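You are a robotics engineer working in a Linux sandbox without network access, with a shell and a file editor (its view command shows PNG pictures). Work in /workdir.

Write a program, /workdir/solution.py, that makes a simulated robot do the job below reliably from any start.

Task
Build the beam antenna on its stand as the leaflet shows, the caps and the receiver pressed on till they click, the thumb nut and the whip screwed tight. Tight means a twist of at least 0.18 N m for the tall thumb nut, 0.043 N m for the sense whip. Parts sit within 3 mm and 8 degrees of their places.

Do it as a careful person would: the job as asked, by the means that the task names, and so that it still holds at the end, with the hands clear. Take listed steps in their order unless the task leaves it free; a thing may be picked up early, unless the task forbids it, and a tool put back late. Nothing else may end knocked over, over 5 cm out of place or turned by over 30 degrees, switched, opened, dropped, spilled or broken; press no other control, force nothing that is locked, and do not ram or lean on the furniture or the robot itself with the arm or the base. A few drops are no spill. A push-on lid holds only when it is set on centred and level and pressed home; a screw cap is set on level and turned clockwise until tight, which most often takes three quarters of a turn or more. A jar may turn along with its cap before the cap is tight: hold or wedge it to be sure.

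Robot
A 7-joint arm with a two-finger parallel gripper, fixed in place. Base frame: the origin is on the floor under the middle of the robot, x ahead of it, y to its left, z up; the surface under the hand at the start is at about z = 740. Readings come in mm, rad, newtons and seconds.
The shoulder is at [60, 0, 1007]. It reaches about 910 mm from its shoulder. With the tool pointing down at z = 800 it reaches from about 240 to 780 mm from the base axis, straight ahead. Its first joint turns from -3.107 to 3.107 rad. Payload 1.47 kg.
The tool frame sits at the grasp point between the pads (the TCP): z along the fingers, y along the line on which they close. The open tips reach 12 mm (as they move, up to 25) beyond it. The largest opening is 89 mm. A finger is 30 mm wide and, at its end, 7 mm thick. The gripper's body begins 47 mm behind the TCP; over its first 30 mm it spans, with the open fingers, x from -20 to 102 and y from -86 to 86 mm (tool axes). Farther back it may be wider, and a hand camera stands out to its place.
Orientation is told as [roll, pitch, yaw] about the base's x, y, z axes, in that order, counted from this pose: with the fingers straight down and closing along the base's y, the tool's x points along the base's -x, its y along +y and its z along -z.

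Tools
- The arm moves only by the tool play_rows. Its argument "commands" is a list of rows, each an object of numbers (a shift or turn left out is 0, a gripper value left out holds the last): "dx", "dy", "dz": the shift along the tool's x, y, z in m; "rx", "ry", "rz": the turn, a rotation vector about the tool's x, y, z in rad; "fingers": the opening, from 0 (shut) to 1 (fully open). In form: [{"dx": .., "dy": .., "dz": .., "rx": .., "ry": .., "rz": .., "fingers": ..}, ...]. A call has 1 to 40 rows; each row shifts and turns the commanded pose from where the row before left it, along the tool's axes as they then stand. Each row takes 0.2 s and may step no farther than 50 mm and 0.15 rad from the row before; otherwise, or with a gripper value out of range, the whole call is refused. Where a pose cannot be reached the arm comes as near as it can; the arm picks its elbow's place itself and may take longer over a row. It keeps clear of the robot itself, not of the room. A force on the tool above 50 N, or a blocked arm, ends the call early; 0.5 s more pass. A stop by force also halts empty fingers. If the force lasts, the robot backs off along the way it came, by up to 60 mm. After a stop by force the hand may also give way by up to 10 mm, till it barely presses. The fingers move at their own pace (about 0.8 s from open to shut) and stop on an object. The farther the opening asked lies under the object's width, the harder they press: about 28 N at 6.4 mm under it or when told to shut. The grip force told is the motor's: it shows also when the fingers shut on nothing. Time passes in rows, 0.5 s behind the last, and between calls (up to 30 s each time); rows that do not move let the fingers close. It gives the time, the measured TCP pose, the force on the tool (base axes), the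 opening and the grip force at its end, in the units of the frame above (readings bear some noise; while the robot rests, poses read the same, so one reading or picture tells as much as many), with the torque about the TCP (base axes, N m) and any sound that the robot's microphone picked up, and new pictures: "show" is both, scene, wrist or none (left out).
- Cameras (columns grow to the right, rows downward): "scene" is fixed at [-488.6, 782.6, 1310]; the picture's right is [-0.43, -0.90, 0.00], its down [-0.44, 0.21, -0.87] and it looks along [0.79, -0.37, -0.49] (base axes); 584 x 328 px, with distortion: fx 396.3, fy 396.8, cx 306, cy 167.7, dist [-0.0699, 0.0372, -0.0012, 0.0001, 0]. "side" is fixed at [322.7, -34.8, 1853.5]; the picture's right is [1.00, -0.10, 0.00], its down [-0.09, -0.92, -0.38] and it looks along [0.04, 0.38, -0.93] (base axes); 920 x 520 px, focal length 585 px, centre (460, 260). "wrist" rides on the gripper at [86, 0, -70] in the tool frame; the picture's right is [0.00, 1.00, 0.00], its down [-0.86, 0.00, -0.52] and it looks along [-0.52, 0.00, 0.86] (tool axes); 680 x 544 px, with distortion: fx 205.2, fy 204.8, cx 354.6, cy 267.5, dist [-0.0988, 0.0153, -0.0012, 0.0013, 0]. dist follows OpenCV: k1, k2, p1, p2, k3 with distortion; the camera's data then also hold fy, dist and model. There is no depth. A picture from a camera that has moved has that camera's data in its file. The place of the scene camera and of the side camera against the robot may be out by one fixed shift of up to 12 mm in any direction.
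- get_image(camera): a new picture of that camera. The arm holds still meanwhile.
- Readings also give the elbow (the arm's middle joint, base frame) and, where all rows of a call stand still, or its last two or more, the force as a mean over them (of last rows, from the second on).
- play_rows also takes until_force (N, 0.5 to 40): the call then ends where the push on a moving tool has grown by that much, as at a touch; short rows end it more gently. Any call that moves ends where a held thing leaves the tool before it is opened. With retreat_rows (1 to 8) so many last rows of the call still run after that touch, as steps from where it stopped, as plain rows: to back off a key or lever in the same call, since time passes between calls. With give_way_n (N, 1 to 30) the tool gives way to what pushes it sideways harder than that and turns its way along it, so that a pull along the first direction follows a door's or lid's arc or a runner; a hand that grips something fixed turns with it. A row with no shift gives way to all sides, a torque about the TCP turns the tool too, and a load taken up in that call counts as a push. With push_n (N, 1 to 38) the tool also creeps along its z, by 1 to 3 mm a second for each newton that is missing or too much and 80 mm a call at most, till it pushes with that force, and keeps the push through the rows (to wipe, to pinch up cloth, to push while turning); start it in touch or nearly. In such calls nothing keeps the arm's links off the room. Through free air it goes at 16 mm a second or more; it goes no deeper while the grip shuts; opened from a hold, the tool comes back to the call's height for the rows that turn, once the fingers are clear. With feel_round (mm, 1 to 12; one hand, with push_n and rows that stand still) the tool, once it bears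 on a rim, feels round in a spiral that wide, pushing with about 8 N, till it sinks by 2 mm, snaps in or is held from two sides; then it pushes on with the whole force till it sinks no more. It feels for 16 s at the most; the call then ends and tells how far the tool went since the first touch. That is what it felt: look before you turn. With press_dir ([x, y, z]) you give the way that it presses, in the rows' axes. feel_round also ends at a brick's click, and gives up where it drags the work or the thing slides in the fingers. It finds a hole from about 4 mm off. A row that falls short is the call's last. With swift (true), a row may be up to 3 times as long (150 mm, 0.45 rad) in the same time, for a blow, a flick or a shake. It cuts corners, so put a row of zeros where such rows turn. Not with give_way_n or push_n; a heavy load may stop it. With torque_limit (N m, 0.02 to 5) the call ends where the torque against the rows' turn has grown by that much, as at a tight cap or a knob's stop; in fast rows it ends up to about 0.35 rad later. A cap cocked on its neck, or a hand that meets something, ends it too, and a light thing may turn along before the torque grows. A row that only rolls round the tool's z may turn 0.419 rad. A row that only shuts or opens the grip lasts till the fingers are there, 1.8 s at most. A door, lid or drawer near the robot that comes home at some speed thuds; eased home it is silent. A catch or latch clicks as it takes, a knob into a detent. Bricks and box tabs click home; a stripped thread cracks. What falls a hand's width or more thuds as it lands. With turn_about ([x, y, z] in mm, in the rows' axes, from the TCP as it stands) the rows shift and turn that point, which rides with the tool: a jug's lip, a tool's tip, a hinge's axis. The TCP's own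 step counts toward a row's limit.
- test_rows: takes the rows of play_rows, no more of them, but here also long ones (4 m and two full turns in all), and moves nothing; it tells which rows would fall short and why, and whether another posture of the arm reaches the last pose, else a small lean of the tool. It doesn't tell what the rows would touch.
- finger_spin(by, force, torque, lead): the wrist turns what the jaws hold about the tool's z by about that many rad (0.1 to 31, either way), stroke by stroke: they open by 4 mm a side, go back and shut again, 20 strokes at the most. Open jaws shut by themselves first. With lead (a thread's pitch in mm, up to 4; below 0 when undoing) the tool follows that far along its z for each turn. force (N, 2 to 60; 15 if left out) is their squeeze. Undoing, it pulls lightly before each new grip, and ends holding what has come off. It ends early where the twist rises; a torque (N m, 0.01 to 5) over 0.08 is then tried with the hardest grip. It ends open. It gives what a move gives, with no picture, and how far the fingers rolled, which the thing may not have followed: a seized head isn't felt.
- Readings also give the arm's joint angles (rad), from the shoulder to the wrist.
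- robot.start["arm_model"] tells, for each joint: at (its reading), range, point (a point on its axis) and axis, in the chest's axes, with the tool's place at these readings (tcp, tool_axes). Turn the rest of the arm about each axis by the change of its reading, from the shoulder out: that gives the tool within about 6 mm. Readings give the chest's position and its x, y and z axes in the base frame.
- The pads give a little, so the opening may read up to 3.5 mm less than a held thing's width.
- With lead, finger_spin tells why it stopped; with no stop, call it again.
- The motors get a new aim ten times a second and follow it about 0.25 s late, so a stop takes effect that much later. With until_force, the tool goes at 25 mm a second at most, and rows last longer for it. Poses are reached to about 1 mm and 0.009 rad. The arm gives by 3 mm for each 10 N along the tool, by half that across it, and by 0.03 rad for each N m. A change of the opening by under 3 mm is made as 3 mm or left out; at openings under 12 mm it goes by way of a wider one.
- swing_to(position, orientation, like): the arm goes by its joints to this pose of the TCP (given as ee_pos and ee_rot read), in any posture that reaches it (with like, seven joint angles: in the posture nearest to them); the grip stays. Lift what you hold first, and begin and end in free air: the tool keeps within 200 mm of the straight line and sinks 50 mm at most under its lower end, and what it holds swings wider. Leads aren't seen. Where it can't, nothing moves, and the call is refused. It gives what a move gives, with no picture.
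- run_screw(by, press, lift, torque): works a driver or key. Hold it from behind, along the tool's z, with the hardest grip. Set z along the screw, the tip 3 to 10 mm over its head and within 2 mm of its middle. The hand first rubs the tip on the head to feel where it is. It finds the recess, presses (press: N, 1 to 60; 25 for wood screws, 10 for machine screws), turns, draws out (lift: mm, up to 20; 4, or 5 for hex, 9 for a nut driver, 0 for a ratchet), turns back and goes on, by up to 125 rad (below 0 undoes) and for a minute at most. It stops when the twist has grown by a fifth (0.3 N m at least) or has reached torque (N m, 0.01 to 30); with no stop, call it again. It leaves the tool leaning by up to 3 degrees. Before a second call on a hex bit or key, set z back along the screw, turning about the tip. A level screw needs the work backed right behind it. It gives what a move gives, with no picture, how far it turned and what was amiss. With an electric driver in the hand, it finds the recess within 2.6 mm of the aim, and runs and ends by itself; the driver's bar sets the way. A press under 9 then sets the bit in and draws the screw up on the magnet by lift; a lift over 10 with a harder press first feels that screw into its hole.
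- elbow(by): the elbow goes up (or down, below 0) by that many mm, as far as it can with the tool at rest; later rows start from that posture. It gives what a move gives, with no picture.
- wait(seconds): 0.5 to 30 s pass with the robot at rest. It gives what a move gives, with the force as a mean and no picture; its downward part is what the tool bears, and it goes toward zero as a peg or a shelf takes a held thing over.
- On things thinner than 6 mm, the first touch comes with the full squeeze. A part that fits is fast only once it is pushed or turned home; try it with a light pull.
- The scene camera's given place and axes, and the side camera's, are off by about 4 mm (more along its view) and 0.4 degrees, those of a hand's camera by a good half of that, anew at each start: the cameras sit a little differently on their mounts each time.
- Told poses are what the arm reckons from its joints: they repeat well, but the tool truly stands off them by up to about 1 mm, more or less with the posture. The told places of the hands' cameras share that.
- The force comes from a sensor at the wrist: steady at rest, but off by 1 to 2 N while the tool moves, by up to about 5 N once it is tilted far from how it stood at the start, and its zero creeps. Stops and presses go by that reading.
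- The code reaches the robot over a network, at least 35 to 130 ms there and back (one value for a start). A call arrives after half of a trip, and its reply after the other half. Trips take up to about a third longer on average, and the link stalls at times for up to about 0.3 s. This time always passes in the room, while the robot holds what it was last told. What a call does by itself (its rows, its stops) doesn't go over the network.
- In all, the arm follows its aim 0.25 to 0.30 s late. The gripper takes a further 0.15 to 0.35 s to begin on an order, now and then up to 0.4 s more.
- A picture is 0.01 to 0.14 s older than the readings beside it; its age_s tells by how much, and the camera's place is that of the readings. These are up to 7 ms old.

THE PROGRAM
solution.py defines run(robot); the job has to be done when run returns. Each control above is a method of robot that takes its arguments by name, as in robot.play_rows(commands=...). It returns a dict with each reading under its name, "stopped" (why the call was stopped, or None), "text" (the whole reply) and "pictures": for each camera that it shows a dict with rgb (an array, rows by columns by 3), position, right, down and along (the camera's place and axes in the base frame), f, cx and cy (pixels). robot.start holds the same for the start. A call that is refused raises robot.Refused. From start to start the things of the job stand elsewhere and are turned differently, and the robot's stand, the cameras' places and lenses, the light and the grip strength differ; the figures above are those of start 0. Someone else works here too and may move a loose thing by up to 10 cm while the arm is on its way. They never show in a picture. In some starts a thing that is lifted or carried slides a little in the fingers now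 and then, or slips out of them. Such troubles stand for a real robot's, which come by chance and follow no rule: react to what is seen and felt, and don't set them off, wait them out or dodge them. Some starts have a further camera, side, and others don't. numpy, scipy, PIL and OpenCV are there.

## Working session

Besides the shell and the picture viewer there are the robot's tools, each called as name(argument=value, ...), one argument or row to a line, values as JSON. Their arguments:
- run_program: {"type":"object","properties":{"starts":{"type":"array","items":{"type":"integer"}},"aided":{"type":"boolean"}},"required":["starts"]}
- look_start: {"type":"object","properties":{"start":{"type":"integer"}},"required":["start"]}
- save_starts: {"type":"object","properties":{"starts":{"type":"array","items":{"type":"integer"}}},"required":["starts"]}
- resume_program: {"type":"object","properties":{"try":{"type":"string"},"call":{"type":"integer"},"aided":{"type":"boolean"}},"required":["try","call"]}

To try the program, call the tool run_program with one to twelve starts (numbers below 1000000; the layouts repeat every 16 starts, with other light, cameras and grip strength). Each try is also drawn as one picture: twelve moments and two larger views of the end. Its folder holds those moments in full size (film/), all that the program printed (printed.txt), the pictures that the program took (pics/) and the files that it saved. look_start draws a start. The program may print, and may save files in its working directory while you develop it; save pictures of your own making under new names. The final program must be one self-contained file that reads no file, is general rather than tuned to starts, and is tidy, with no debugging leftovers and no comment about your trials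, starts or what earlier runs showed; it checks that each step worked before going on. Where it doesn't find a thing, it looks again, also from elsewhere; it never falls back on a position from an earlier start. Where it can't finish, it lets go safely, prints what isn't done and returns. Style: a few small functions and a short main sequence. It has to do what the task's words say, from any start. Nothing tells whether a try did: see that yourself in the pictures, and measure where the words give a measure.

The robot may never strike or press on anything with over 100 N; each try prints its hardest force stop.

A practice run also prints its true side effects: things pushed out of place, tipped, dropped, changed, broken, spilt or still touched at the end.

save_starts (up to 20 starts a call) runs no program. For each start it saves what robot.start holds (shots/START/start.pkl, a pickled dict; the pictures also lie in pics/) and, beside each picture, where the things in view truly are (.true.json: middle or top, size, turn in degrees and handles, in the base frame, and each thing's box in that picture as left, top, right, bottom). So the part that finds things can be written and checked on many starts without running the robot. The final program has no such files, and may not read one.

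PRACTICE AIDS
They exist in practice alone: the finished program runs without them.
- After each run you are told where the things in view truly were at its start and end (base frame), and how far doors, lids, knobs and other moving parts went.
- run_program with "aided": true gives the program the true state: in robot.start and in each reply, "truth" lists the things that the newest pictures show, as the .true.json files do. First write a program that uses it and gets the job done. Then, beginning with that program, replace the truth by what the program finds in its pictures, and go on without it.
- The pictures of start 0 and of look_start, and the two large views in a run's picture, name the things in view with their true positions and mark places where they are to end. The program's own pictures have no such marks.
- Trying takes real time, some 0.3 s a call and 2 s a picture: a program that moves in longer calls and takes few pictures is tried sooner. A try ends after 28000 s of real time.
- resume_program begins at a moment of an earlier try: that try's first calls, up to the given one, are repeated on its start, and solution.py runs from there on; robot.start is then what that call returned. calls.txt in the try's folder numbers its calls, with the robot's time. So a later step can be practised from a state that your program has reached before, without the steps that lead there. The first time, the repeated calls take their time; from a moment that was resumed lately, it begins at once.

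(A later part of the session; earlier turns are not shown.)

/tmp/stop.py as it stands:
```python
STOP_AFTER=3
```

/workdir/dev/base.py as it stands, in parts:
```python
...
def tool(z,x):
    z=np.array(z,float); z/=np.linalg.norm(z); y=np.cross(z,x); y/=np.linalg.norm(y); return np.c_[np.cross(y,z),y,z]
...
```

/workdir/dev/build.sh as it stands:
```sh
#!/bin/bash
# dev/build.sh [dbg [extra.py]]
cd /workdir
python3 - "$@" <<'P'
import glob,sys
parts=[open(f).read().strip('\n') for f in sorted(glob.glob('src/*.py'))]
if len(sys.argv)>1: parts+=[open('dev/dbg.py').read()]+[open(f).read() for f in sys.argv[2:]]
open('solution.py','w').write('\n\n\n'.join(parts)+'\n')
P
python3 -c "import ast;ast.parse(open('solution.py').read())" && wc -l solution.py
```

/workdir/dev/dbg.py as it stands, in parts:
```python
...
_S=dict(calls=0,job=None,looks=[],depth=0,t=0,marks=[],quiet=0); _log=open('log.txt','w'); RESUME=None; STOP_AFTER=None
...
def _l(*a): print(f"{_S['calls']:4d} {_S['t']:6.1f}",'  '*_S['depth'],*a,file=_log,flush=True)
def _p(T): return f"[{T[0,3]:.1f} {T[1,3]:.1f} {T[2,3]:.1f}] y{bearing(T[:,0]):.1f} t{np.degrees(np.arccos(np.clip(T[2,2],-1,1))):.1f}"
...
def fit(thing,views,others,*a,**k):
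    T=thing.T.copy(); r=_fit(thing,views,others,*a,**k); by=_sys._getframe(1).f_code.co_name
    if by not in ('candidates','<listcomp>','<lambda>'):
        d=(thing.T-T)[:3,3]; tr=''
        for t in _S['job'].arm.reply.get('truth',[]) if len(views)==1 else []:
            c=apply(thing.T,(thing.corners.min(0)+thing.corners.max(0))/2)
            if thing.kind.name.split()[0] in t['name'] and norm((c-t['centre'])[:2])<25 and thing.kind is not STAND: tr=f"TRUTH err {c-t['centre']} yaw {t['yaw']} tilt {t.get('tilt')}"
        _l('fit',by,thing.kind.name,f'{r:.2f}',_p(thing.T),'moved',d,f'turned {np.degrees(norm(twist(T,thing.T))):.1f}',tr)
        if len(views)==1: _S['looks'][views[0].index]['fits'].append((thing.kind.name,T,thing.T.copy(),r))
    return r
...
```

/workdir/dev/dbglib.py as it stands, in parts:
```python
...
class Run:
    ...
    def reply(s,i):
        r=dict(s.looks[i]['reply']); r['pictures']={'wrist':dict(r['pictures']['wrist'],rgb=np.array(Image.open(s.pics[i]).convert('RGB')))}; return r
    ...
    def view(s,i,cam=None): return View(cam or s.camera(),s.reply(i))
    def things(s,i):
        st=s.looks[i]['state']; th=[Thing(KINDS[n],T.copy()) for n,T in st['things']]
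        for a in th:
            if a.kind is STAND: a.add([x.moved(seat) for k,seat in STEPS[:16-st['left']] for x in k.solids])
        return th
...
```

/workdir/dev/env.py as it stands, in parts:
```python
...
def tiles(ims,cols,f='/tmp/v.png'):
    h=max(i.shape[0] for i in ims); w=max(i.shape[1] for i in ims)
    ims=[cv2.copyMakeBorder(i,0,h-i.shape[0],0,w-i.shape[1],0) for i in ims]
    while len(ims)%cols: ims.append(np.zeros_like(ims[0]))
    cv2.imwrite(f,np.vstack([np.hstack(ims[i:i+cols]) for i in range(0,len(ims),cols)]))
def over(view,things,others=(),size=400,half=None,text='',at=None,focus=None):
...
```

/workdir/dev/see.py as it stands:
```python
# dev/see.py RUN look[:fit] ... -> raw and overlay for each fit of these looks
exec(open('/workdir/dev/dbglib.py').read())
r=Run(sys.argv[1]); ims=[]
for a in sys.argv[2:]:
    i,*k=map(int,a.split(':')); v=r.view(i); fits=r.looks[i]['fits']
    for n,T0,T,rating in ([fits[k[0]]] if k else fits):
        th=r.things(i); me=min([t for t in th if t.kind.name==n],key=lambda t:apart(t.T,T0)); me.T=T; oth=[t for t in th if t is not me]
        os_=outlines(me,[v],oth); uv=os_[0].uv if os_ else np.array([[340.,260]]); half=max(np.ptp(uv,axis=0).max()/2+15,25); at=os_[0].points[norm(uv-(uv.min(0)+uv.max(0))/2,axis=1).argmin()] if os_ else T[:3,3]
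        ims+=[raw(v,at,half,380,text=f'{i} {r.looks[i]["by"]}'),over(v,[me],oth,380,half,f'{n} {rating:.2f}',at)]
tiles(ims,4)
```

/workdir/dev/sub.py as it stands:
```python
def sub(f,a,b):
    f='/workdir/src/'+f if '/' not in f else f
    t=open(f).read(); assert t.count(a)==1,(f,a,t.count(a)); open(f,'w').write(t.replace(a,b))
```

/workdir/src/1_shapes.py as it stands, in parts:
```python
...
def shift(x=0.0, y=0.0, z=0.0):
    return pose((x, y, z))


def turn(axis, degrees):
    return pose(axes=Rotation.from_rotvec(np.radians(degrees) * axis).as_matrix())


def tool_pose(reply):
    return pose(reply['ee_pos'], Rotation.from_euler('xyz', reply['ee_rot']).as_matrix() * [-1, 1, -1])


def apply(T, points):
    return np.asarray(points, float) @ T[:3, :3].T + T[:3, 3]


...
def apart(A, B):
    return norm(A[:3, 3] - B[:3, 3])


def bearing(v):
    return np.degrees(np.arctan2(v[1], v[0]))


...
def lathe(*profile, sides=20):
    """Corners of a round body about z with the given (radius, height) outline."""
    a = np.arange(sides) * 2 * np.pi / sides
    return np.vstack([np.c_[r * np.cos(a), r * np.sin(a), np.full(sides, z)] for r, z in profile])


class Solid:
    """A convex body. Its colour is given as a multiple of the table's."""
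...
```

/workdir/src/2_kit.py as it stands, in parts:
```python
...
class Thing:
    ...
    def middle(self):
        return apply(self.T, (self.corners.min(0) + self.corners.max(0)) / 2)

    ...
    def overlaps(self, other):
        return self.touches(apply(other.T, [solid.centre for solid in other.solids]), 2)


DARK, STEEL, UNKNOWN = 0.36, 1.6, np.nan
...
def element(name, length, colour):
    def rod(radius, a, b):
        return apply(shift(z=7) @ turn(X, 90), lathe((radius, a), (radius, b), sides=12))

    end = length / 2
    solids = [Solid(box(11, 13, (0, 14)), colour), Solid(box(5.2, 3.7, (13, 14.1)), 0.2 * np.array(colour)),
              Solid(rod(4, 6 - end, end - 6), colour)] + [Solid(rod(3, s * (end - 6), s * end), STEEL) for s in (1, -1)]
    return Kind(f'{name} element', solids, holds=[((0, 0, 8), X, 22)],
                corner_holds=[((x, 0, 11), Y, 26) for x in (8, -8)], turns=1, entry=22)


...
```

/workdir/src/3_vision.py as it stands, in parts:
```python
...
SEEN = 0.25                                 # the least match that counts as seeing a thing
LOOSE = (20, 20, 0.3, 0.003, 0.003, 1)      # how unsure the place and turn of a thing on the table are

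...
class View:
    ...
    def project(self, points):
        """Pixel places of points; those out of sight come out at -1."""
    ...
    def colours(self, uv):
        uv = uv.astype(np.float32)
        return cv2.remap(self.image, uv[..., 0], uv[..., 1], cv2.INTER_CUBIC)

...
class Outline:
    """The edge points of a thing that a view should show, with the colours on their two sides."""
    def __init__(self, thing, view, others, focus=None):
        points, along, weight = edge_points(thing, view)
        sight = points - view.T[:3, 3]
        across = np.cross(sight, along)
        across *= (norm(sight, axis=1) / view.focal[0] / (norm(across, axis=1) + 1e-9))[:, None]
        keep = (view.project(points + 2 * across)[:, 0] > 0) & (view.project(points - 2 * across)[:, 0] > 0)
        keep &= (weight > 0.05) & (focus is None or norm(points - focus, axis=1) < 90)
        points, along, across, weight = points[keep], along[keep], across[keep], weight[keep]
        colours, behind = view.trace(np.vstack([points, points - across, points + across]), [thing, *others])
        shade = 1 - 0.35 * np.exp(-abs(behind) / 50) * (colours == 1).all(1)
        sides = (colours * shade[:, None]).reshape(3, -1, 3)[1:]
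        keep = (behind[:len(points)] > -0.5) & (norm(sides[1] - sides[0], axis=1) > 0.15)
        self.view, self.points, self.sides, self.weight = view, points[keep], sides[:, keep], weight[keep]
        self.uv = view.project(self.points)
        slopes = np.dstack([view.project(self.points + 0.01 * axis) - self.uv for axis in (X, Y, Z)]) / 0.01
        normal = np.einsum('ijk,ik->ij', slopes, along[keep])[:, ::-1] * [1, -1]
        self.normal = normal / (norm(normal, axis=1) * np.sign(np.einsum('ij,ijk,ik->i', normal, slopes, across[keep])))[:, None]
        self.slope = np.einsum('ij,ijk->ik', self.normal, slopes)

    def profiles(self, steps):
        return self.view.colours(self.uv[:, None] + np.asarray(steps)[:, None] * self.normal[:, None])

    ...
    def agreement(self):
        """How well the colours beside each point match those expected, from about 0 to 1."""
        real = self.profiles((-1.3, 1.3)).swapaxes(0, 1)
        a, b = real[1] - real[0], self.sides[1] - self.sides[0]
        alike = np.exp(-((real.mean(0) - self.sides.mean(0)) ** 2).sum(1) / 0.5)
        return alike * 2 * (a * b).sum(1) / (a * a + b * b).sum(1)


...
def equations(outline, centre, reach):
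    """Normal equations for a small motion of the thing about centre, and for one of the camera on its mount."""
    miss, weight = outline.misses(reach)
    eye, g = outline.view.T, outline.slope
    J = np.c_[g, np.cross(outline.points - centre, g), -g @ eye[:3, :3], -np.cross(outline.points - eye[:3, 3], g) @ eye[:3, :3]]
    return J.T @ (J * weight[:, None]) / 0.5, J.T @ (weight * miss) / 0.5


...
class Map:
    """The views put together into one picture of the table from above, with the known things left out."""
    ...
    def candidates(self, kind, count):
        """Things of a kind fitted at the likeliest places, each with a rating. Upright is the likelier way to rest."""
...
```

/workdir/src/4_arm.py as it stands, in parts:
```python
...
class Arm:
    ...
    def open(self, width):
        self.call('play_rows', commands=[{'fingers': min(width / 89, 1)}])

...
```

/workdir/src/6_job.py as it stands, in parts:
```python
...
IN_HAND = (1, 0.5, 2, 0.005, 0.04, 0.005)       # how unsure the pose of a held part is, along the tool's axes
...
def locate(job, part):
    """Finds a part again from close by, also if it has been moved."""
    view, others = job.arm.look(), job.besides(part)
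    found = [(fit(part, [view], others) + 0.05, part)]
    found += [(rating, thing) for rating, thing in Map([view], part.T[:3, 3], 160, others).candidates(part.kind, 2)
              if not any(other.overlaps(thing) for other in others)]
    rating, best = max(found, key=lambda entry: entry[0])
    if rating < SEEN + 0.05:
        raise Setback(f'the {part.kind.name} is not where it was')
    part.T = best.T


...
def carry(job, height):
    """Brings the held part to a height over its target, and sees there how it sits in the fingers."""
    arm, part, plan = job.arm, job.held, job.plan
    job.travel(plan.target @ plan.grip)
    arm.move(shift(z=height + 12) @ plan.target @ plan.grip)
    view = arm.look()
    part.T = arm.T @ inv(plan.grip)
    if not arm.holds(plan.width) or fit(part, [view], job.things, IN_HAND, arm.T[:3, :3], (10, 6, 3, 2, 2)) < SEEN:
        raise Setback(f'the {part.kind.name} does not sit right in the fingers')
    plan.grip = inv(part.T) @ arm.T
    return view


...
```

View /tmp/v.png

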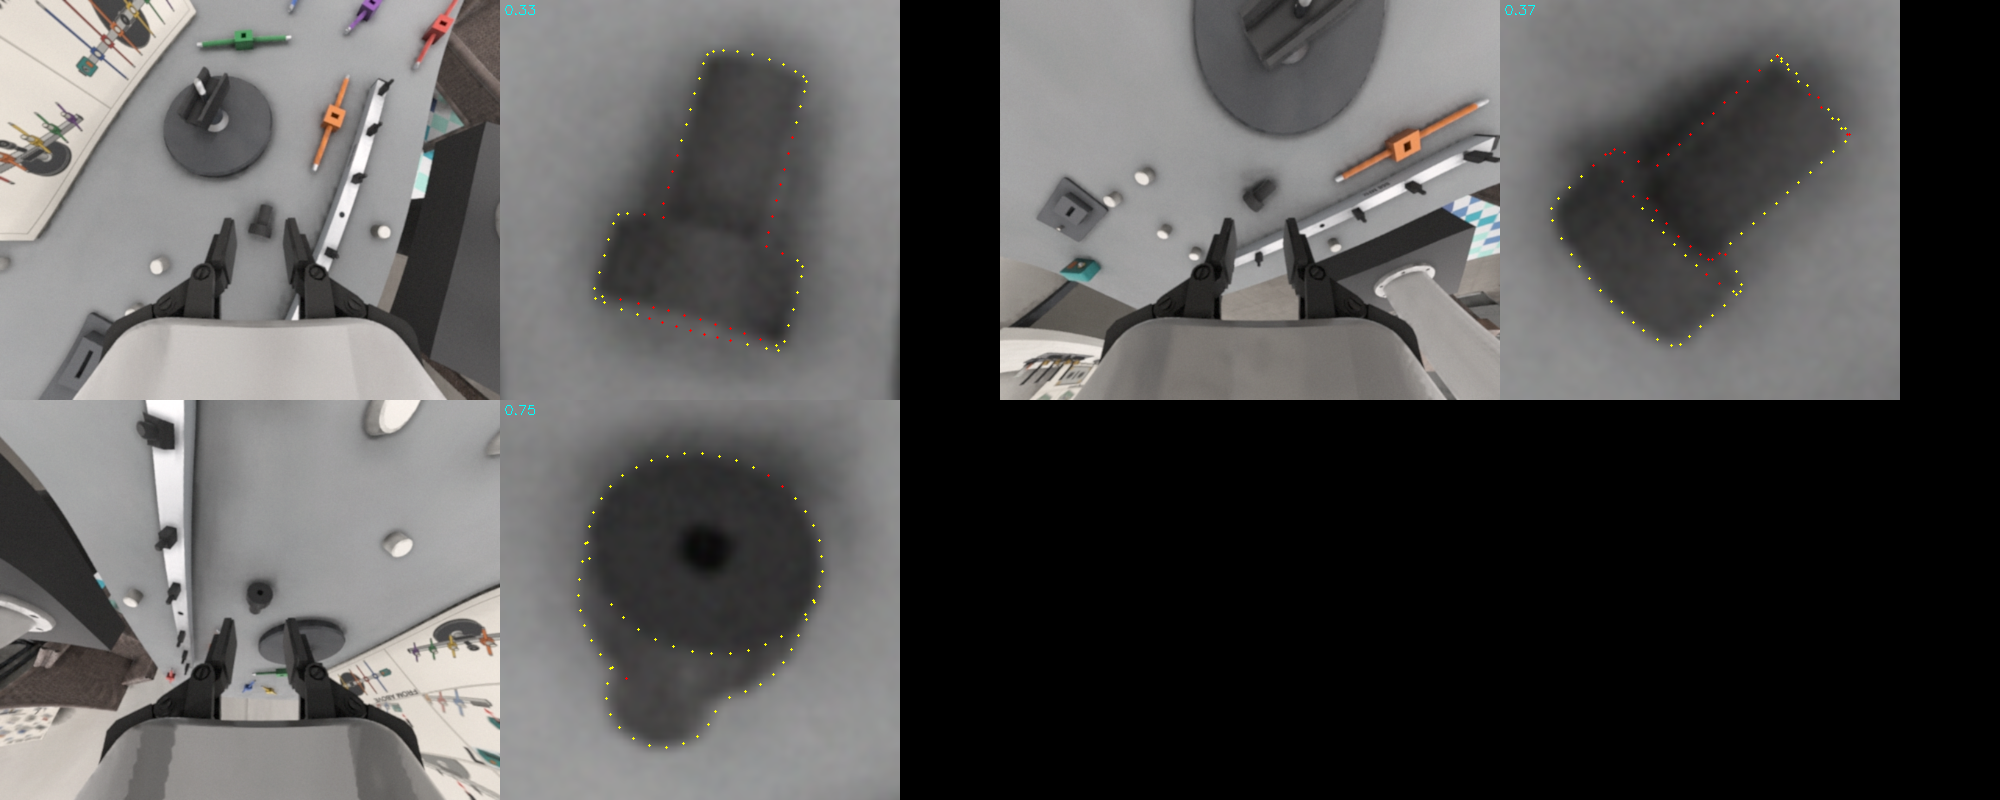

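```bash
cd /workdir; cat > /tmp/e.py <<'E'
exec(open('dev/sub.py').read())
sub('6_job.py',"""    found = [(fit(part, [view], others) + 0.05, part)]
    found += [(rating, thing) for rating, thing in Map([view], part.T[:3, 3], 160, others).candidates(part.kind, 2)
              if not any(other.overlaps(thing) for other in others)]
    rating, best = max(found, key=lambda entry: entry[0])
    if rating < SEEN + 0.05:
""","""    found = [(search(part, [view], others) + 0.08, part)]
    found += [(search(thing, [view], others), thing)
              for _, thing in Map([view], part.T[:3, 3], 160, others).candidates(part.kind, 2)]
    rating, best = max((entry for entry in found if not any(other.overlaps(entry[1]) for other in others)),
                       key=lambda entry: entry[0], default=(0, None))
    if rating < SEEN + 0.05:
""")
E
python3 /tmp/e.py; sed -i "s/if by not in ('candidates',/if by not in ('search','candidates',/" dev/dbg.py
cat >> dev/dbg.py <<'E'
_search=search
def search(thing,views,others):
    T=thing.T.copy(); r=_search(thing,views,others)
    if r>0.2 or _sys._getframe(1).f_code.co_name=='locate':
        _l('search',thing.kind.name,f'{r:.2f}',_p(thing.T),'moved',(thing.T-T)[:3,3],*[f"TRUTH err {thing.middle()-t['centre']} yaw {t['yaw']}" for t in _S['job'].arm.reply.get('truth',[]) if thing.kind.name.split()[0] in t['name'] and norm((thing.middle()-t['centre'])[:2])<15])
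        if len(views)==1: _S['looks'][views[0].index]['fits'].append((thing.kind.name,T,thing.T.copy(),r))
    return r
E
echo "STOP_AFTER=4" > /tmp/stop.py; dev/build.sh dbg /tmp/stop.py
```

```text
1293 solution.py
```

run_program(
  starts=[1],
  aided=true,
)

```text
start 1: the program ran to its end; ended at 388 s after 157 calls; force stops 0; side effects: none; picture: runs/031_start1/film.png
truly, at the start (base frame, mm): antenna boom middle [343.0, 107.0, 759.0], turned -91.0 degrees; blue antenna element middle [508.0, -281.0, 747.0], turned -180.0 degrees; red antenna element middle [277.0, -250.0, 747.0], turned 170.0 degrees; orange antenna element middle [388.0, -24.0, 747.0], turned -1.0 degrees; yellow antenna element middle [593.0, -312.0, 747.0], turned -140.0 degrees; green antenna element middle [549.0, -103.0, 747.0], turned -63.0 degrees; purple antenna element middle [390.0, -250.0, 747.0], turned -18.0 degrees; tall thumb nut middle [423.0, 131.0, 751.0], turned -83.0 degrees; push cap middle [516.0, 228.0, 747.0], turned 87.0 degrees; push cap middle [285.0, 91.0, 747.0], turned -78.0 degrees; push cap middle [390.0, 280.0, 747.0], turned -149.0 degrees; push cap middle [525.0, 296.0, 747.0], turned 83.0 degrees; push cap middle [448.0, 282.0, 747.0], turned -142.0 degrees; push cap middle [726.0, 323.0, 747.0], turned -9.0 degrees; signal receiver middle [483.0, 519.0, 756.0], turned 52.0 degrees; sense whip middle [303.0, 363.0, 747.0], turned 159.0 degrees
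truly, at the end (base frame, mm): antenna boom middle [343.0, 107.0, 759.0], turned -91.0 degrees; blue antenna element middle [508.0, -281.0, 747.0], turned -180.0 degrees; red antenna element middle [277.0, -250.0, 747.0], turned 170.0 degrees; orange antenna element middle [388.0, -24.0, 747.0], turned -1.0 degrees; yellow antenna element middle [593.0, -312.0, 747.0], turned -140.0 degrees; green antenna element middle [493.0, -72.0, 747.0], turned -64.0 degrees; purple antenna element middle [390.0, -250.0, 747.0], turned -18.0 degrees; tall thumb nut middle [394.0, 417.0, 757.0], turned -13.0 degrees; push cap middle [516.0, 228.0, 747.0], turned 87.0 degrees; push cap middle [285.0, 91.0, 747.0], turned -78.0 degrees; push cap middle [390.0, 280.0, 747.0], turned -149.0 degrees; push cap middle [525.0, 296.0, 747.0], turned 83.0 degrees; push cap middle [448.0, 282.0, 747.0], turned -142.0 degrees; push cap middle [726.0, 323.0, 747.0], turned -9.0 degrees; signal receiver middle [483.0, 519.0, 756.0], turned 52.0 degrees; sense whip middle [303.0, 363.0, 747.0], turned 159.0 degrees
Setback: [call 30 carry step 0] stopped in row 4: the held thing left the tool; the commanded pose is now the measured one
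Setback: [call 62 carry step 0] the green element does not sit right in the fingers
Setback: [call 92 carry step 0] the green element does not sit right in the fingers
Setback: [call 121 carry step 0] the green element does not sit right in the fingers
Setback: [call 150 carry step 0] the green element does not sit right in the fingers
Not mounted: boom, thumb nut, blue element, red element, orange element, yellow element, green element, purple element, cap, cap, cap, cap, cap, cap, receiver, whip
calls 157 looks 38 sim 388s real 461s cpu 110s
```

```bash
cd /workdir; cat > dev/lg.sh <<'E'
#!/bin/bash
# dev/lg.sh RUN FROM TO : log lines of these calls, without the survey's detail
awk -v a=$2 -v b=$3 '$1>=a && $1<=b' /workdir/runs/$1*/log.txt | grep -v " cands \(stand\|leaf\|hold\|boom\|.* element\)\|fit study_stand\|fit over_seat\| look [0-9]*$\|MAKE_READY" | grep -v "^ *[0-9]* *[0-9.]*    [a-z][a-z ]* \[" | sed 's/^ *\([0-9]*\) *[0-9.]* */\1 /' | cut -c1-${4:-190}
E
chmod +x dev/lg.sh; dev/lg.sh 031 19 66 | grep -v "cands\|n1 look"
```

```text
19 . play_ n1 o39 [504.1 39.3 889.7] y-75.3 t0.2 F [ 0.  -0.2 -0.1] o 39.1 0.0
20 . play_ n1 [503.5 39.2 898.5] y-75.3 t0.2 F [ 0.   0.3 -0.1] o 39.1 0.1
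21 . swing [417.9 150.9 903.3] y-66.1 t37.6 F [ 0.1  0.  -0.1] o 38.8 0.2 [ 0.67 -0.04  0.06  2.35 -0.69  1.16  2.27]
22 . play_ n3 [418.3 150.7 816.0] y-66.1 t37.6 F [-0.2  0.2 -0.2] o 39.1 0.0
22 LOCATE thumb nut[433.8 116.1 747.2] y-156.0 t78.0
23 search thumb nut 0.33 [425.8 112.3 747.1] y-173.2 t78.0 moved [-7.98 -3.74 -0.15] TRUTH err [ 0.79 -1.67 -0.32] yaw -83.0
23 search thumb nut 0.32 [423.4 136.0 740.0] y159.8 t0.0 moved [ 0.42  0.92 -0.03] TRUTH err [0.4  4.97 6.46] yaw -83.0
23 search thumb nut 0.32 [425.4 125.2 739.9] y6.3 t0.0 moved [-1.22  2.27 -0.02] TRUTH err [ 2.4  -5.77  6.42] yaw -83.0
23 search thumb nut 0.21 [429.2 148.5 747.2] y-17.2 t78.0 moved [-0.51  1.88 -0.03] TRUTH err [ 1.17  1.14 -0.11] yaw -83.0
23 search thumb nut 0.22 [419.9 175.2 747.4] y3.8 t78.0 moved [0.91 8.5  0.05]
24 . play_ n3 [421.6 150.9 816.7] y-83.5 t37.4 F [ 0.  -0.3  0.2] o 39.1 0.2
25 . play_ n9 F4 [421.1 150.0 771.4] y-83.4 t37.5 F [-0.1 -0.2 -0.3] o 39.1 0.2
26 . play_ n1 o0 [421.0 150.0 771.2] y-83.3 t37.5 F [-0.3 -0.1  0. ] o 25.1 28.2
26 plan width 25 grip [-0.0 15.8 42.2] y90.0 t40.5 target [394.0 418.0 740.0] y-120.0 t0.0
26 CARRY
27 . play_ n5 [420.8 149.4 906.2] y-83.3 t37.4 F [0.  0.2 0.1] o 25.1 27.3
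28 . swing [396.0 267.2 885.4] y-58.8 t23.7 F [0.3 0.1 0.7] o 25.1 27.9 [0.62 0.28 0.03 1.9  0.04 1.37 1.66]
29 . swing [407.5 410.5 916.9] y-30.1 t40.7 F [ 0.1 -0.2  0. ] o 25.1 28.0 [0.6  0.49 0.   1.61 0.64 1.43 0.91]
30 . play_ n5 [407.6 410.5 827.7] y-30.0 t40.7 F [-0.3  0.4  0. ] o 0.0 22.7 heard: thud stopped in row 4: the held thing left the tool; the commanded pose is 
30 SETBACK stopped in row 4: the held thing left the tool; the commanded pose is now the measured one
30 LET_GO
30 RELEASE
31 . play_ n1 o33 [407.4 410.4 827.7] y-30.0 t40.7 F [-0.1  0.1  0.2] o 32.9 0.1
32 . play_ n2 [407.6 410.4 872.2] y-30.1 t40.6 F [ 0.   0.4 -0.2] o 32.9 0.1
33 . play_ n2 [408.0 410.2 905.8] y-30.1 t40.6 F [-0.2  0.2  0.3] o 32.9 0.0
33 SURVEY
33 LOOK_ROUND
34 . play_ n1 o89 [408.1 410.3 905.9] y-30.0 t40.7 F [-0.4 -0.1  0.1] o 88.7 0.1
35 . swing [546.4 29.7 959.9] y-36.2 t17.3 F [-0.1  0.   0.3] o 88.7 0.0 [-0.06  0.11 -0.01  1.94  0.32  1.18  0.45]
36 . swing [382.6 -299.7 1014.4] y-42.8 t11.8 F [ 0.  -0.1 -0.2] o 88.7 0.0 [-0.75 -0.28  0.    2.25 -0.    0.96  0.  ]
38 . swing [495.5 -60.2 1014.5] y-8.0 t12.1 F [-0.2  0.3  0.5] o 88.7 0.0 [-0.13 -0.28 -0.01  2.26 -0.    0.96  0.  ]
40 . swing [451.4 200.6 1015.6] y27.1 t11.9 F [-0.1  0.4  0. ] o 88.7 0.0 [ 0.46 -0.28  0.01  2.25  0.    0.96  0.  ]
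42 . swing [265.7 388.8 1015.2] y62.0 t12.2 F [-0.1  0.3  0.5] o 88.7 0.2 [ 1.11 -0.29 -0.02  2.26 -0.01  0.96  0.01]
44 . swing [7.3 436.9 1014.8] y97.0 t12.1 F [-0.1  0.1  0.5] o 88.7 0.1 [ 1.65 -0.28  0.04  2.26  0.02  0.96 -0.02]
45 fit survey stand 0.56 [522.8 39.6 740.0] y-90.8 t0.3 moved [-0.   -0.12  0.07] turned 0.7 
45 LAY_OUT
45 RESTAGE green element[548.8 -103.2 739.6] y116.7 t0.0
45 GRASP green element[548.8 -103.2 739.6] y116.7 t0.0
46 . play_ n1 o36 [6.4 436.7 1014.9] y97.0 t12.1 F [-0.5  0.   0.5] o 36.0 0.1
47 . swing [407.4 321.5 962.3] y62.0 t6.2 F [ 0.2 -0.1  0.4] o 36.0 0.0 [ 0.8  -0.06 -0.06  2.15  0.01  0.94 -0.34]
48 . swing [548.4 -102.5 899.4] y27.0 t0.1 F [0.1 0.1 0.5] o 36.0 0.1 [-0.19  0.17 -0.02  2.04  0.01  0.94 -0.68]
49 . play_ n3 [549.0 -103.6 812.6] y27.0 t0.2 F [0.3 0.  0.3] o 36.0 0.3
49 LOCATE green element[548.8 -103.2 739.6] y116.7 t0.0
50 search green element 0.01 [558.8 -98.2 739.6] y119.1 t0.0 moved [9.98 4.99 0.  ]
50 search green element 0.55 [492.7 -71.5 739.9] y116.4 t0.0 moved [-0.16 -0.4  -0.11] TRUTH err [-0.27 -0.49 -0.09] yaw -63.0
50 search green element 0.09 [541.6 -58.0 740.0] y110.7 t0.0 moved [ 1.93  0.69 -0.01]
51 . play_ n3 [549.0 -103.6 899.1] y27.0 t0.1 F [ 0.5  0.  -0.4] o 36.0 0.1
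52 . play_ n1 o36 [549.4 -103.6 899.2] y27.0 t0.2 F [0.1 0.  0.1] o 36.0 0.0
53 . swing [493.0 -71.5 899.7] y26.5 t0.1 F [-0.2 -0.3  0.1] o 36.0 0.0 [-0.16 -0.02 -0.    2.27  0.    0.89 -0.63]
54 . play_ n3 [492.2 -71.8 812.9] y26.5 t0.3 F [-0.3  0.2  0.2] o 36.0 0.1
54 LOCATE green element[492.7 -71.5 739.9] y116.4 t0.0
55 search green element 0.46 [492.0 -71.4 739.3] y119.2 t0.1 moved [-0.73  0.06 -0.59] TRUTH err [-1.01 -0.42 -0.67] yaw -63.0
55 search green element 0.46 [492.0 -71.4 739.2] y119.2 t0.1 moved [-0.34  0.09 -0.55] TRUTH err [-1.03 -0.42 -0.72] yaw -63.0
55 search green element 0.08 [539.7 -38.2 739.9] y125.3 t0.1 moved [ 8.8   6.16 -0.11]
56 . play_ n1 [492.7 -71.9 812.0] y29.3 t0.1 F [-0.5 -0.2  0.5] o 36.0 0.1
57 . play_ n9 F4 [492.5 -72.0 767.5] y29.2 t0.2 F [ 0.1 -0.1  0.1] o 36.0 0.0
58 . play_ n1 o0 [492.3 -72.0 767.4] y29.2 t0.1 F [-0.1 -0.5  0.4] o 22.0 28.6
58 plan width 22 grip [-0.0 -0.0 28.1] y-90.0 t0.0 target [606.0 -208.0 740.0] y90.0 t0.0
58 CARRY
59 . play_ n5 [492.1 -71.7 904.2] y29.3 t0.1 F [0.3 0.  0. ] o 22.0 27.8
60 . swing [606.6 -208.6 902.7] y-0.0 t0.3 F [-0.3 -0.2  0.2] o 22.0 27.4 [-0.37  0.44  0.01  1.64 -0.01  1.06 -0.36]
61 . play_ n5 [606.2 -208.3 780.2] y0.1 t0.3 F [0.2 0.  0.4] o 22.0 27.4
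62 fit carry green element 0.24 [605.1 -208.5 745.9] y90.1 t0.9 moved [-1.04 -0.22 -6.07] turned 1.1 TRUTH err [-2.04 -0.51 -2.04] yaw -90.0 tilt 1
62 SETBACK the green element does not sit right in the fingers
62 LET_GO
63 . play_ n5 [606.3 -208.3 903.7] y0.1 t0.3 F [-0.2 -0.1 -0.1] o 22.0 27.6
64 . swing [492.1 -71.0 904.0] y29.3 t0.3 F [ 0.1 -0.3  0.1] o 22.0 28.2 [-0.28 -0.02  0.12  2.26  0.    0.91 -0.67]
65 . play_ n34 F3 [492.4 -71.8 772.3] y29.1 t0.2 F [-0.3 -0.5  1.2] o 22.0 27.7 stopped in row 34: the force on the tool changed by as much as was ask
66 . play_ n3 F3 [492.9 -71.6 772.3] y29.1 t0.2 F [-0.2 -0.6  0.5] o 22.0 27.9 stopped in row 3: the force on the tool changed by as much as was aske
66 RELEASE
```

```bash
cd /workdir; grep -A0 " look [0-9]*$" runs/031_start1/log.txt | awk '{printf "%s:%s ",$1,$4}'; python3 dev/see.py 031 14:1 15:0 16 22
```

```text
3:0 --: 5:1 --: 7:2 --: 9:3 --: 11:4 --: 14:5 --: 16:6 --: 18:7 --: 23:8 --: 37:9 --: 39:10 --: 41:11 --: 43:12 --: 45:13 --: 50:14 --: 55:15 --: 62:16 --: 72:17 --: 74:18 --: 76:19 --: 78:20 --: 80:21 --: 85:22 --: 92:23 --: 101:24 --: 103:25 --: 105:26 --: 107:27 --: 109:28 --: 114:29 --: 121:30 --: 130:31 --: 132:32 --: 134:33 --: 136:34 --: 138:35 --: 143:36 --: 150:37 
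```

View /tmp/v.png

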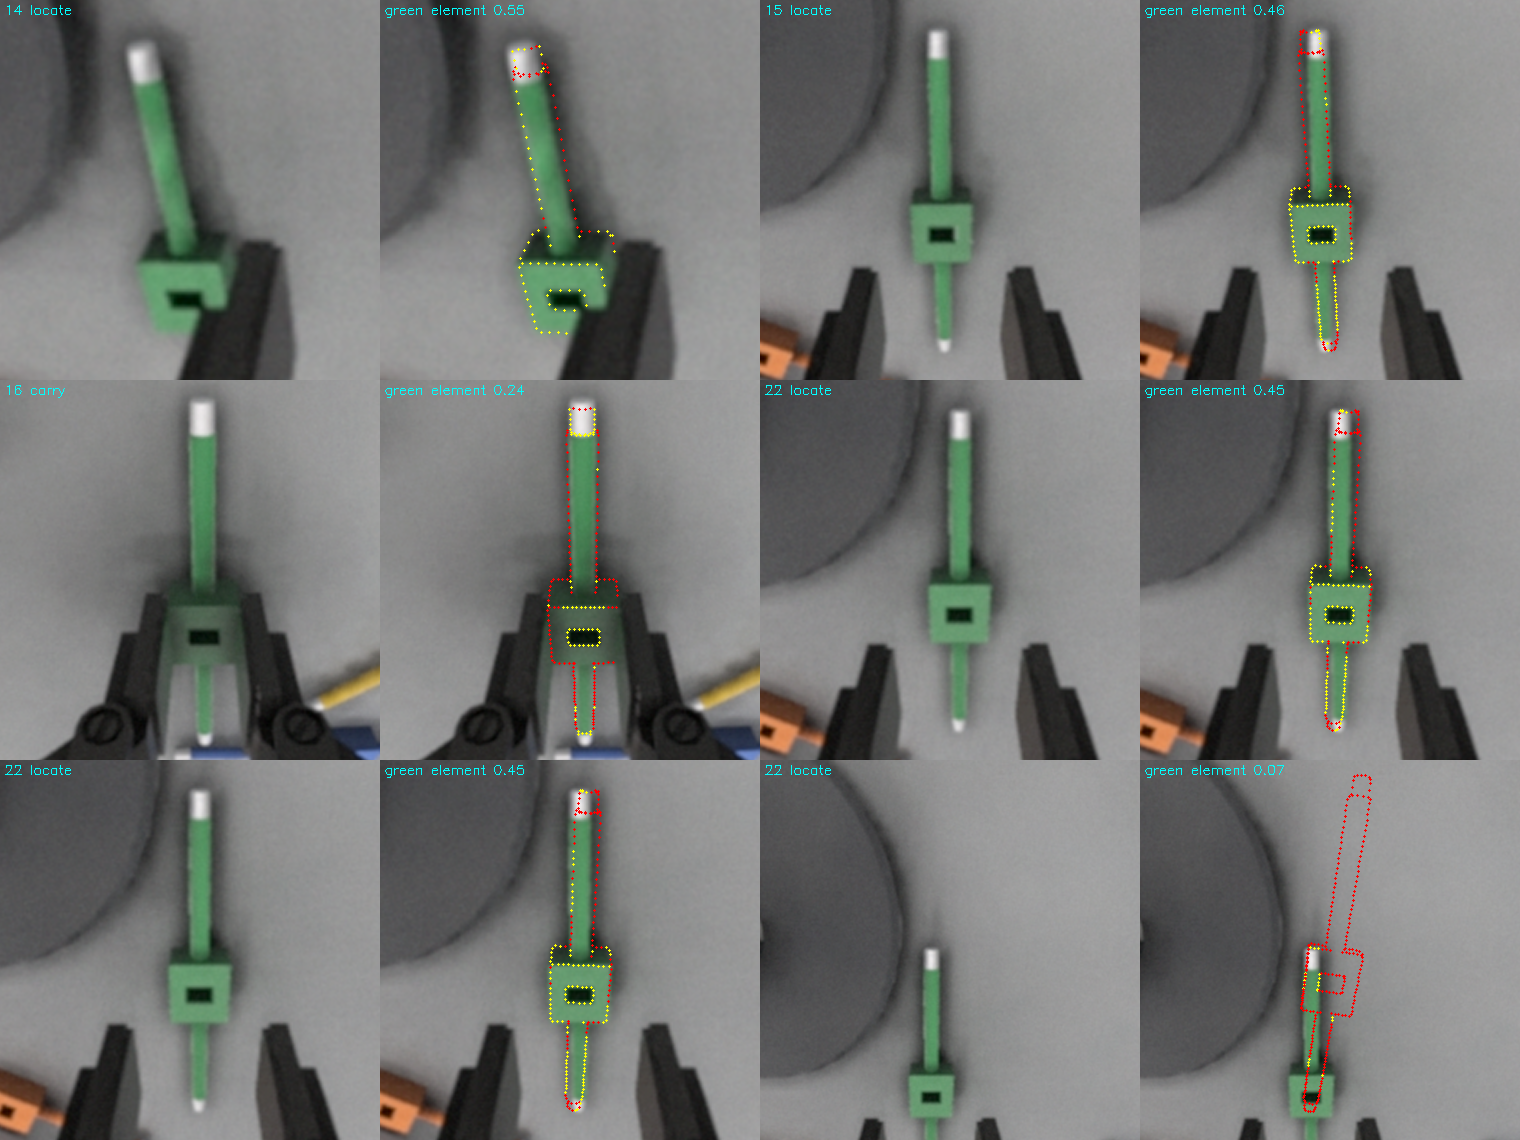

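```bash
cd /workdir; cat > /tmp/e.py <<'E'
exec(open('dev/sub.py').read())
sub('3_vision.py',"""LOOSE = (""","""VIVID = 2.5 * np.eye(3) - 0.5               # brings out hues, which shadows leave alone
LOOSE = (""")
sub('3_vision.py',"sides = (colours * shade[:, None]).reshape(3, -1, 3)[1:]","sides = (colours * shade[:, None]).reshape(3, -1, 3)[1:] @ VIVID")
sub('3_vision.py',"return self.view.colours(self.uv[:, None] + np.asarray(steps)[:, None] * self.normal[:, None])","return self.view.colours(self.uv[:, None] + np.asarray(steps)[:, None] * self.normal[:, None]) @ VIVID")
E
python3 /tmp/e.py
cat > dev/t_close.py <<'E'
# refit the logged close looks; prints rating and error against truth
exec(open('/workdir/dev/dbglib.py').read())
for name in sys.argv[1:]:
    r=Run(name)
    for i,L in enumerate(r.looks):
        if L['by'] not in ('locate','carry') or not L['fits']: continue
        v=r.view(i); th=r.things(i); n,T0,T,_=max(L['fits'],key=lambda f:f[3]) if L['by']=='locate' else L['fits'][0]
        me=min([t for t in th if t.kind.name==n],key=lambda t:apart(t.T,T0)); oth=[t for t in th if t is not me]; tool=tool_pose(L['reply'])
        me.T=(T if L['by']=='locate' else T0).copy()
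        rt=search(me,[v],oth) if L['by']=='locate' else fit(me,[v],oth,IN_HAND,tool[:3,:3],(10,6,3,2,2))
        tr=[f"err {(me.middle()-t['centre'])@tool[:3,:3]} yaw {(bearing(me.T[:,0])-t['yaw']+45)%90-45:.1f}" for t in L['reply'].get('truth',[]) if n.split()[0] in t['name'] and norm((me.middle()-t['centre'])[:2])<15]
        print(name,i,L['by'],n,f'{rt:.2f}','moved',(me.T-T0)[:3,3]@tool[:3,:3],*tr)
E
python3 dev/t_close.py 027 031
```

```text
027 8 locate thumb nut 0.34 moved [0.17 8.41 0.29] err [1.4  0.4  1.37] yaw 0.3
027 9 locate thumb nut 0.25 moved [ 7.4  -0.85  0.04] err [ 6.43 -2.61 -6.45] yaw 6.5
027 15 locate thumb nut 0.75 moved [-0.84 -5.43  0.11] err [-0.96 -0.11  0.2 ] yaw -0.2
027 21 locate thumb nut 0.76 moved [-0.7  -1.23  0.11] err [-0.49 -0.46  0.17] yaw 36.8
027 27 locate thumb nut 0.77 moved [-0.27 -2.4   0.06] err [-0.35 -0.19  0.4 ] yaw 36.8
027 33 locate thumb nut 0.77 moved [-0.62 -8.87  0.17] err [-0.02 -0.59  0.07] yaw 36.8
031 8 locate thumb nut 0.33 moved [-0.04  8.85  0.32] err [ 1.18 -0.03  1.51] yaw -0.3
031 14 locate green element 0.57 moved [-0.44  0.16  0.23] err [-0.58  0.17  0.2 ] yaw -0.5
031 15 locate green element 0.59 moved [-0.98 -0.13  1.31] err [-1.82  0.02  1.48] yaw 0.5
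031 16 carry green element 0.33 moved [-1.26  0.04  6.32] err [-2.24  0.34  2.3 ] yaw -0.0
031 22 locate green element 0.58 moved [-0.83 -0.29  1.24] err [-1.78  0.03  1.44] yaw 0.0
031 23 carry green element 0.30 moved [-2.12  0.01  1.5 ] err [-2.99  0.31  2.42] yaw -0.3
031 29 locate green element 0.61 moved [-0.81 -0.23  1.11] err [-1.83 -0.01  1.31] yaw 0.3
031 30 carry green element 0.30 moved [-1.8   0.07  1.49] err [-2.48  0.21  2.11] yaw -0.2
031 36 locate green element 0.59 moved [-1.07  0.04  1.42] err [-1.27 -0.17  1.69] yaw 0.1
031 37 carry green element 0.33 moved [-1.78 -0.18  1.41] err [-2.23  0.1   2.15] yaw -0.3
```

```bash
cd /workdir; cat > /tmp/e.py <<'E'
exec(open('dev/sub.py').read())
sub('3_vision.py',"""        self.uv = view.project(self.points)
""","""        self.outward = np.round(np.clip(np.diff(behind.reshape(3, -1)[1:, keep], axis=0)[0] / 6, -1, 1))
        self.uv = view.project(self.points)
""")
sub('3_vision.py','''    """Normal equations for a small motion of the thing about centre, and for one of the camera on its mount."""
''','''    """Normal equations for a small motion of the thing about centre, and for one of the camera on its mount.

    They allow for the thing being a little larger or smaller than its model, and for blur swelling its outline.
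    """
''')
sub('3_vision.py',"""    J = np.c_[g, np.cross(outline.points - centre, g), -g @ eye[:3, :3], -np.cross(outline.points - eye[:3, 3], g) @ eye[:3, :3]]
    return J.T @ (J * weight[:, None]) / 0.5, J.T @ (weight * miss) / 0.5
""","""    spread = outline.points - outline.points.mean(0)
    J = np.c_[g, np.cross(outline.points - centre, g),
              -g @ eye[:3, :3], -np.cross(outline.points - eye[:3, 3], g) @ eye[:3, :3],
              miss, 0.3 * (spread * g).sum(1) / spread.std(), 0.5 * outline.outward]
    H = J.T @ (J * weight[:, None]) / 0.5
    H = H[:13, :13] - H[:13, 13:] @ inv(H[13:, 13:] + np.eye(2)) @ H[13:, :13]
    return H[:12, :12], H[:12, 12]
""")
E
python3 /tmp/e.py; python3 dev/t_close.py 031; python3 dev/see.py 031 16 15:0
```

```text
031 8 locate thumb nut 0.33 moved [0.14 8.92 0.27] err [1.34 0.06 1.46] yaw -0.2
031 14 locate green element 0.57 moved [-0.41  0.2   0.12] err [-0.55  0.22  0.09] yaw -0.5
031 15 locate green element 0.58 moved [-0.4  -0.27  0.52] err [-1.24 -0.12  0.69] yaw 0.2
031 16 carry green element 0.28 moved [0.65 0.28 3.8 ] err [-0.21  0.58 -0.22] yaw 0.1
031 22 locate green element 0.57 moved [-0.49 -0.09  0.66] err [-1.44  0.21  0.87] yaw -0.1
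031 23 carry green element 0.27 moved [-0.19  0.19 -0.27] err [-1.13  0.49  0.65] yaw -0.4
031 29 locate green element 0.60 moved [-0.38 -0.13  0.41] err [-1.39  0.08  0.61] yaw 0.3
031 30 carry green element 0.25 moved [-0.11  0.02 -0.26] err [-0.82  0.16  0.36] yaw -0.3
031 36 locate green element 0.57 moved [-0.29 -0.07  0.33] err [-0.49 -0.27  0.6 ] yaw -0.1
031 37 carry green element 0.27 moved [-0.18 -0.44 -0.22] err [-0.6  -0.16  0.52] yaw -0.4
```

```bash
cd /workdir; cat > /tmp/t.py <<'E'
exec(open('/workdir/dev/dbglib.py').read())
r=Run('031'); ims=[]
for i in (15,23):
    v=r.view(i); th=r.things(i); n,T0,T,_=r.looks[i]['fits'][0]; me=[t for t in th if t.kind.name==n][0]; oth=[t for t in th if t is not me]; me.T=T0.copy()
    rt=fit(me,[v],oth,IN_HAND,tool_pose(r.looks[i]['reply'])[:3,:3],(10,6,3,2,2)); o=Outline(me,v,oth)
    loc=apply(inv(me.T),o.points); k=np.nonzero((abs(abs(loc[:,1])-45)<1.5))[0]
    for j in k[:3]:
        print(i,loc[j],'out',o.outward[j],'ag',o.agreement()[j].round(2),'exp',o.sides[:,j]@inv(VIVID)); print((o.profiles(np.arange(-4,4.1,1))[j]@inv(VIVID)).T)
    ims+=[over(v,[me],oth,800,text=f'{rt:.2f}')]
tiles(ims,2)
E
python3 /tmp/t.py
```

```text
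15 [  4.   -45.27   7.  ] out 1.0 ag 0.38 exp [[0.46 0.86 0.55]
 [0.72 0.72 0.72]]
[[0.46 0.49 0.56 0.54 0.42 0.37 0.38 0.39 0.45]
 [0.9  0.89 0.89 0.76 0.53 0.42 0.4  0.41 0.46]
 [0.55 0.56 0.62 0.58 0.43 0.36 0.38 0.41 0.45]]
15 [ 4.   45.27  7.  ] out 1.0 ag 0.64 exp [[0.46 0.86 0.55]
 [0.74 0.74 0.74]]
[[0.47 0.52 0.62 0.67 0.66 0.67 0.72 0.77 0.82]
 [0.91 0.9  0.91 0.85 0.74 0.7  0.72 0.76 0.82]
 [0.56 0.59 0.67 0.7  0.67 0.67 0.72 0.75 0.8 ]]
15 [ -4.   -45.27   7.  ] out -1.0 ag 0.36 exp [[0.72 0.72 0.72]
 [0.46 0.86 0.55]]
[[0.51 0.47 0.42 0.36 0.34 0.4  0.49 0.48 0.45]
 [0.5  0.47 0.44 0.4  0.41 0.56 0.75 0.85 0.89]
 [0.5  0.46 0.42 0.36 0.35 0.43 0.54 0.56 0.55]]
23 [  4.   -45.08   7.  ] out 1.0 ag 0.29 exp [[0.46 0.86 0.55]
 [0.78 0.78 0.78]]
[[0.45 0.54 0.56 0.46 0.41 0.45 0.48 0.49 0.5 ]
 [0.84 0.86 0.77 0.58 0.47 0.45 0.47 0.5  0.51]
 [0.53 0.6  0.58 0.48 0.41 0.44 0.46 0.48 0.49]]
23 [ 4.   45.08  7.  ] out 1.0 ag 0.5 exp [[0.46 0.86 0.55]
 [0.85 0.85 0.85]]
[[0.49 0.55 0.69 0.78 0.79 0.79 0.79 0.82 0.83]
 [0.87 0.9  0.96 0.95 0.87 0.81 0.81 0.82 0.84]
 [0.56 0.61 0.73 0.81 0.8  0.79 0.8  0.82 0.84]]
23 [ -4.   -45.08   7.  ] out -1.0 ag 0.36 exp [[0.78 0.78 0.78]
 [0.46 0.87 0.55]]
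[[0.57 0.54 0.52 0.49 0.5  0.57 0.59 0.51 0.44]
 [0.57 0.55 0.54 0.52 0.57 0.72 0.84 0.86 0.85]
 [0.57 0.54 0.52 0.5  0.5  0.58 0.62 0.57 0.52]]
```

View /tmp/v.png

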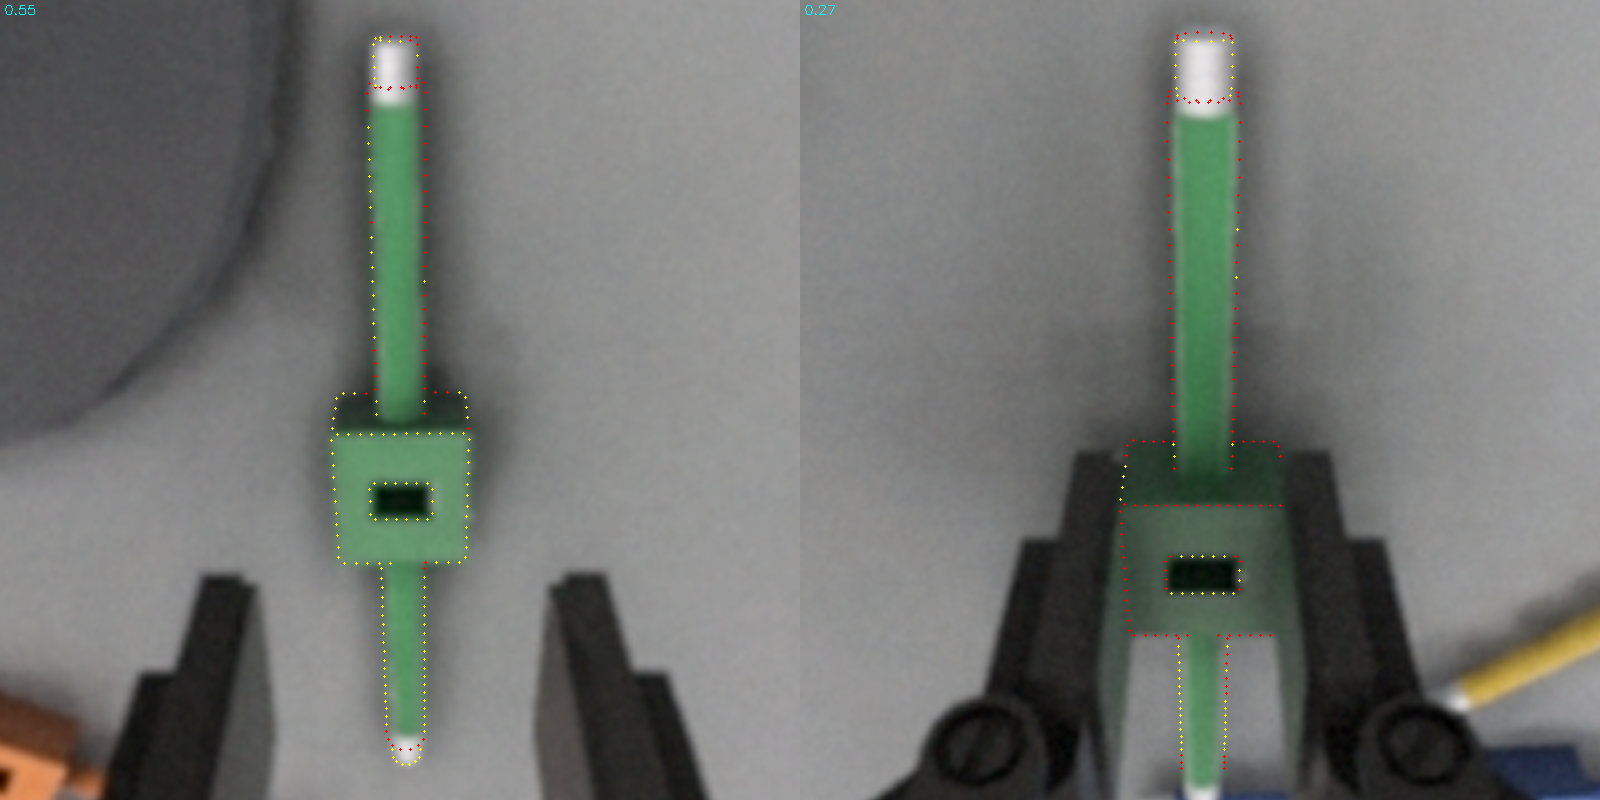

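```bash
cd /workdir; cat > /tmp/e.py <<'E'
exec(open('dev/sub.py').read())
sub('2_kit.py',"""    def rod(radius, a, b):
        return apply(shift(z=7) @ turn(X, 90), lathe((radius, a), (radius, b), sides=12))
""","""    def rod(a, b):
        return apply(shift(z=7) @ turn(X, 90), lathe((3.3, a), (3.3, b), sides=12))
""")
sub('2_kit.py',"Solid(rod(4, 6 - end, end - 6), colour)] + [Solid(rod(3, s * (end - 6), s * end), STEEL) for s in (1, -1)]","Solid(rod(8 - end, end - 8), colour)] + [Solid(rod(s * (end - 8), s * end), STEEL) for s in (1, -1)]")
sub('6_job.py',"(10, 6, 3, 2, 2)) < SEEN:","(10, 6, 3, 2, 2)) < SEEN / 2:")
E
python3 /tmp/e.py; python3 dev/t_close.py 031; echo "STOP_AFTER=None" > /tmp/stop.py; dev/build.sh dbg /tmp/stop.py
```

```text
031 8 locate thumb nut 0.33 moved [0.14 8.92 0.27] err [1.34 0.06 1.46] yaw -0.2
031 14 locate green element 0.62 moved [-0.19  0.04  0.12] err [-0.32  0.06  0.09] yaw 0.0
031 15 locate green element 0.66 moved [-0.25 -0.29  0.52] err [-1.1  -0.14  0.69] yaw 0.1
031 16 carry green element 0.40 moved [0.7  0.25 3.68] err [-0.09  0.55 -0.34] yaw 0.1
031 22 locate green element 0.65 moved [-0.39 -0.    0.67] err [-1.35  0.3   0.87] yaw -0.0
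031 23 carry green element 0.40 moved [-0.15  0.22 -0.35] err [-1.04  0.52  0.56] yaw -0.4
031 29 locate green element 0.68 moved [-0.25 -0.11  0.45] err [-1.28  0.11  0.64] yaw 0.4
031 30 carry green element 0.39 moved [-0.14  0.03 -0.35] err [-0.76  0.17  0.27] yaw -0.4
031 36 locate green element 0.65 moved [-0.14 -0.12  0.35] err [-0.35 -0.33  0.62] yaw -0.1
031 37 carry green element 0.42 moved [-0.17 -0.38 -0.27] err [-0.52 -0.1   0.47] yaw -0.5
1303 solution.py
```

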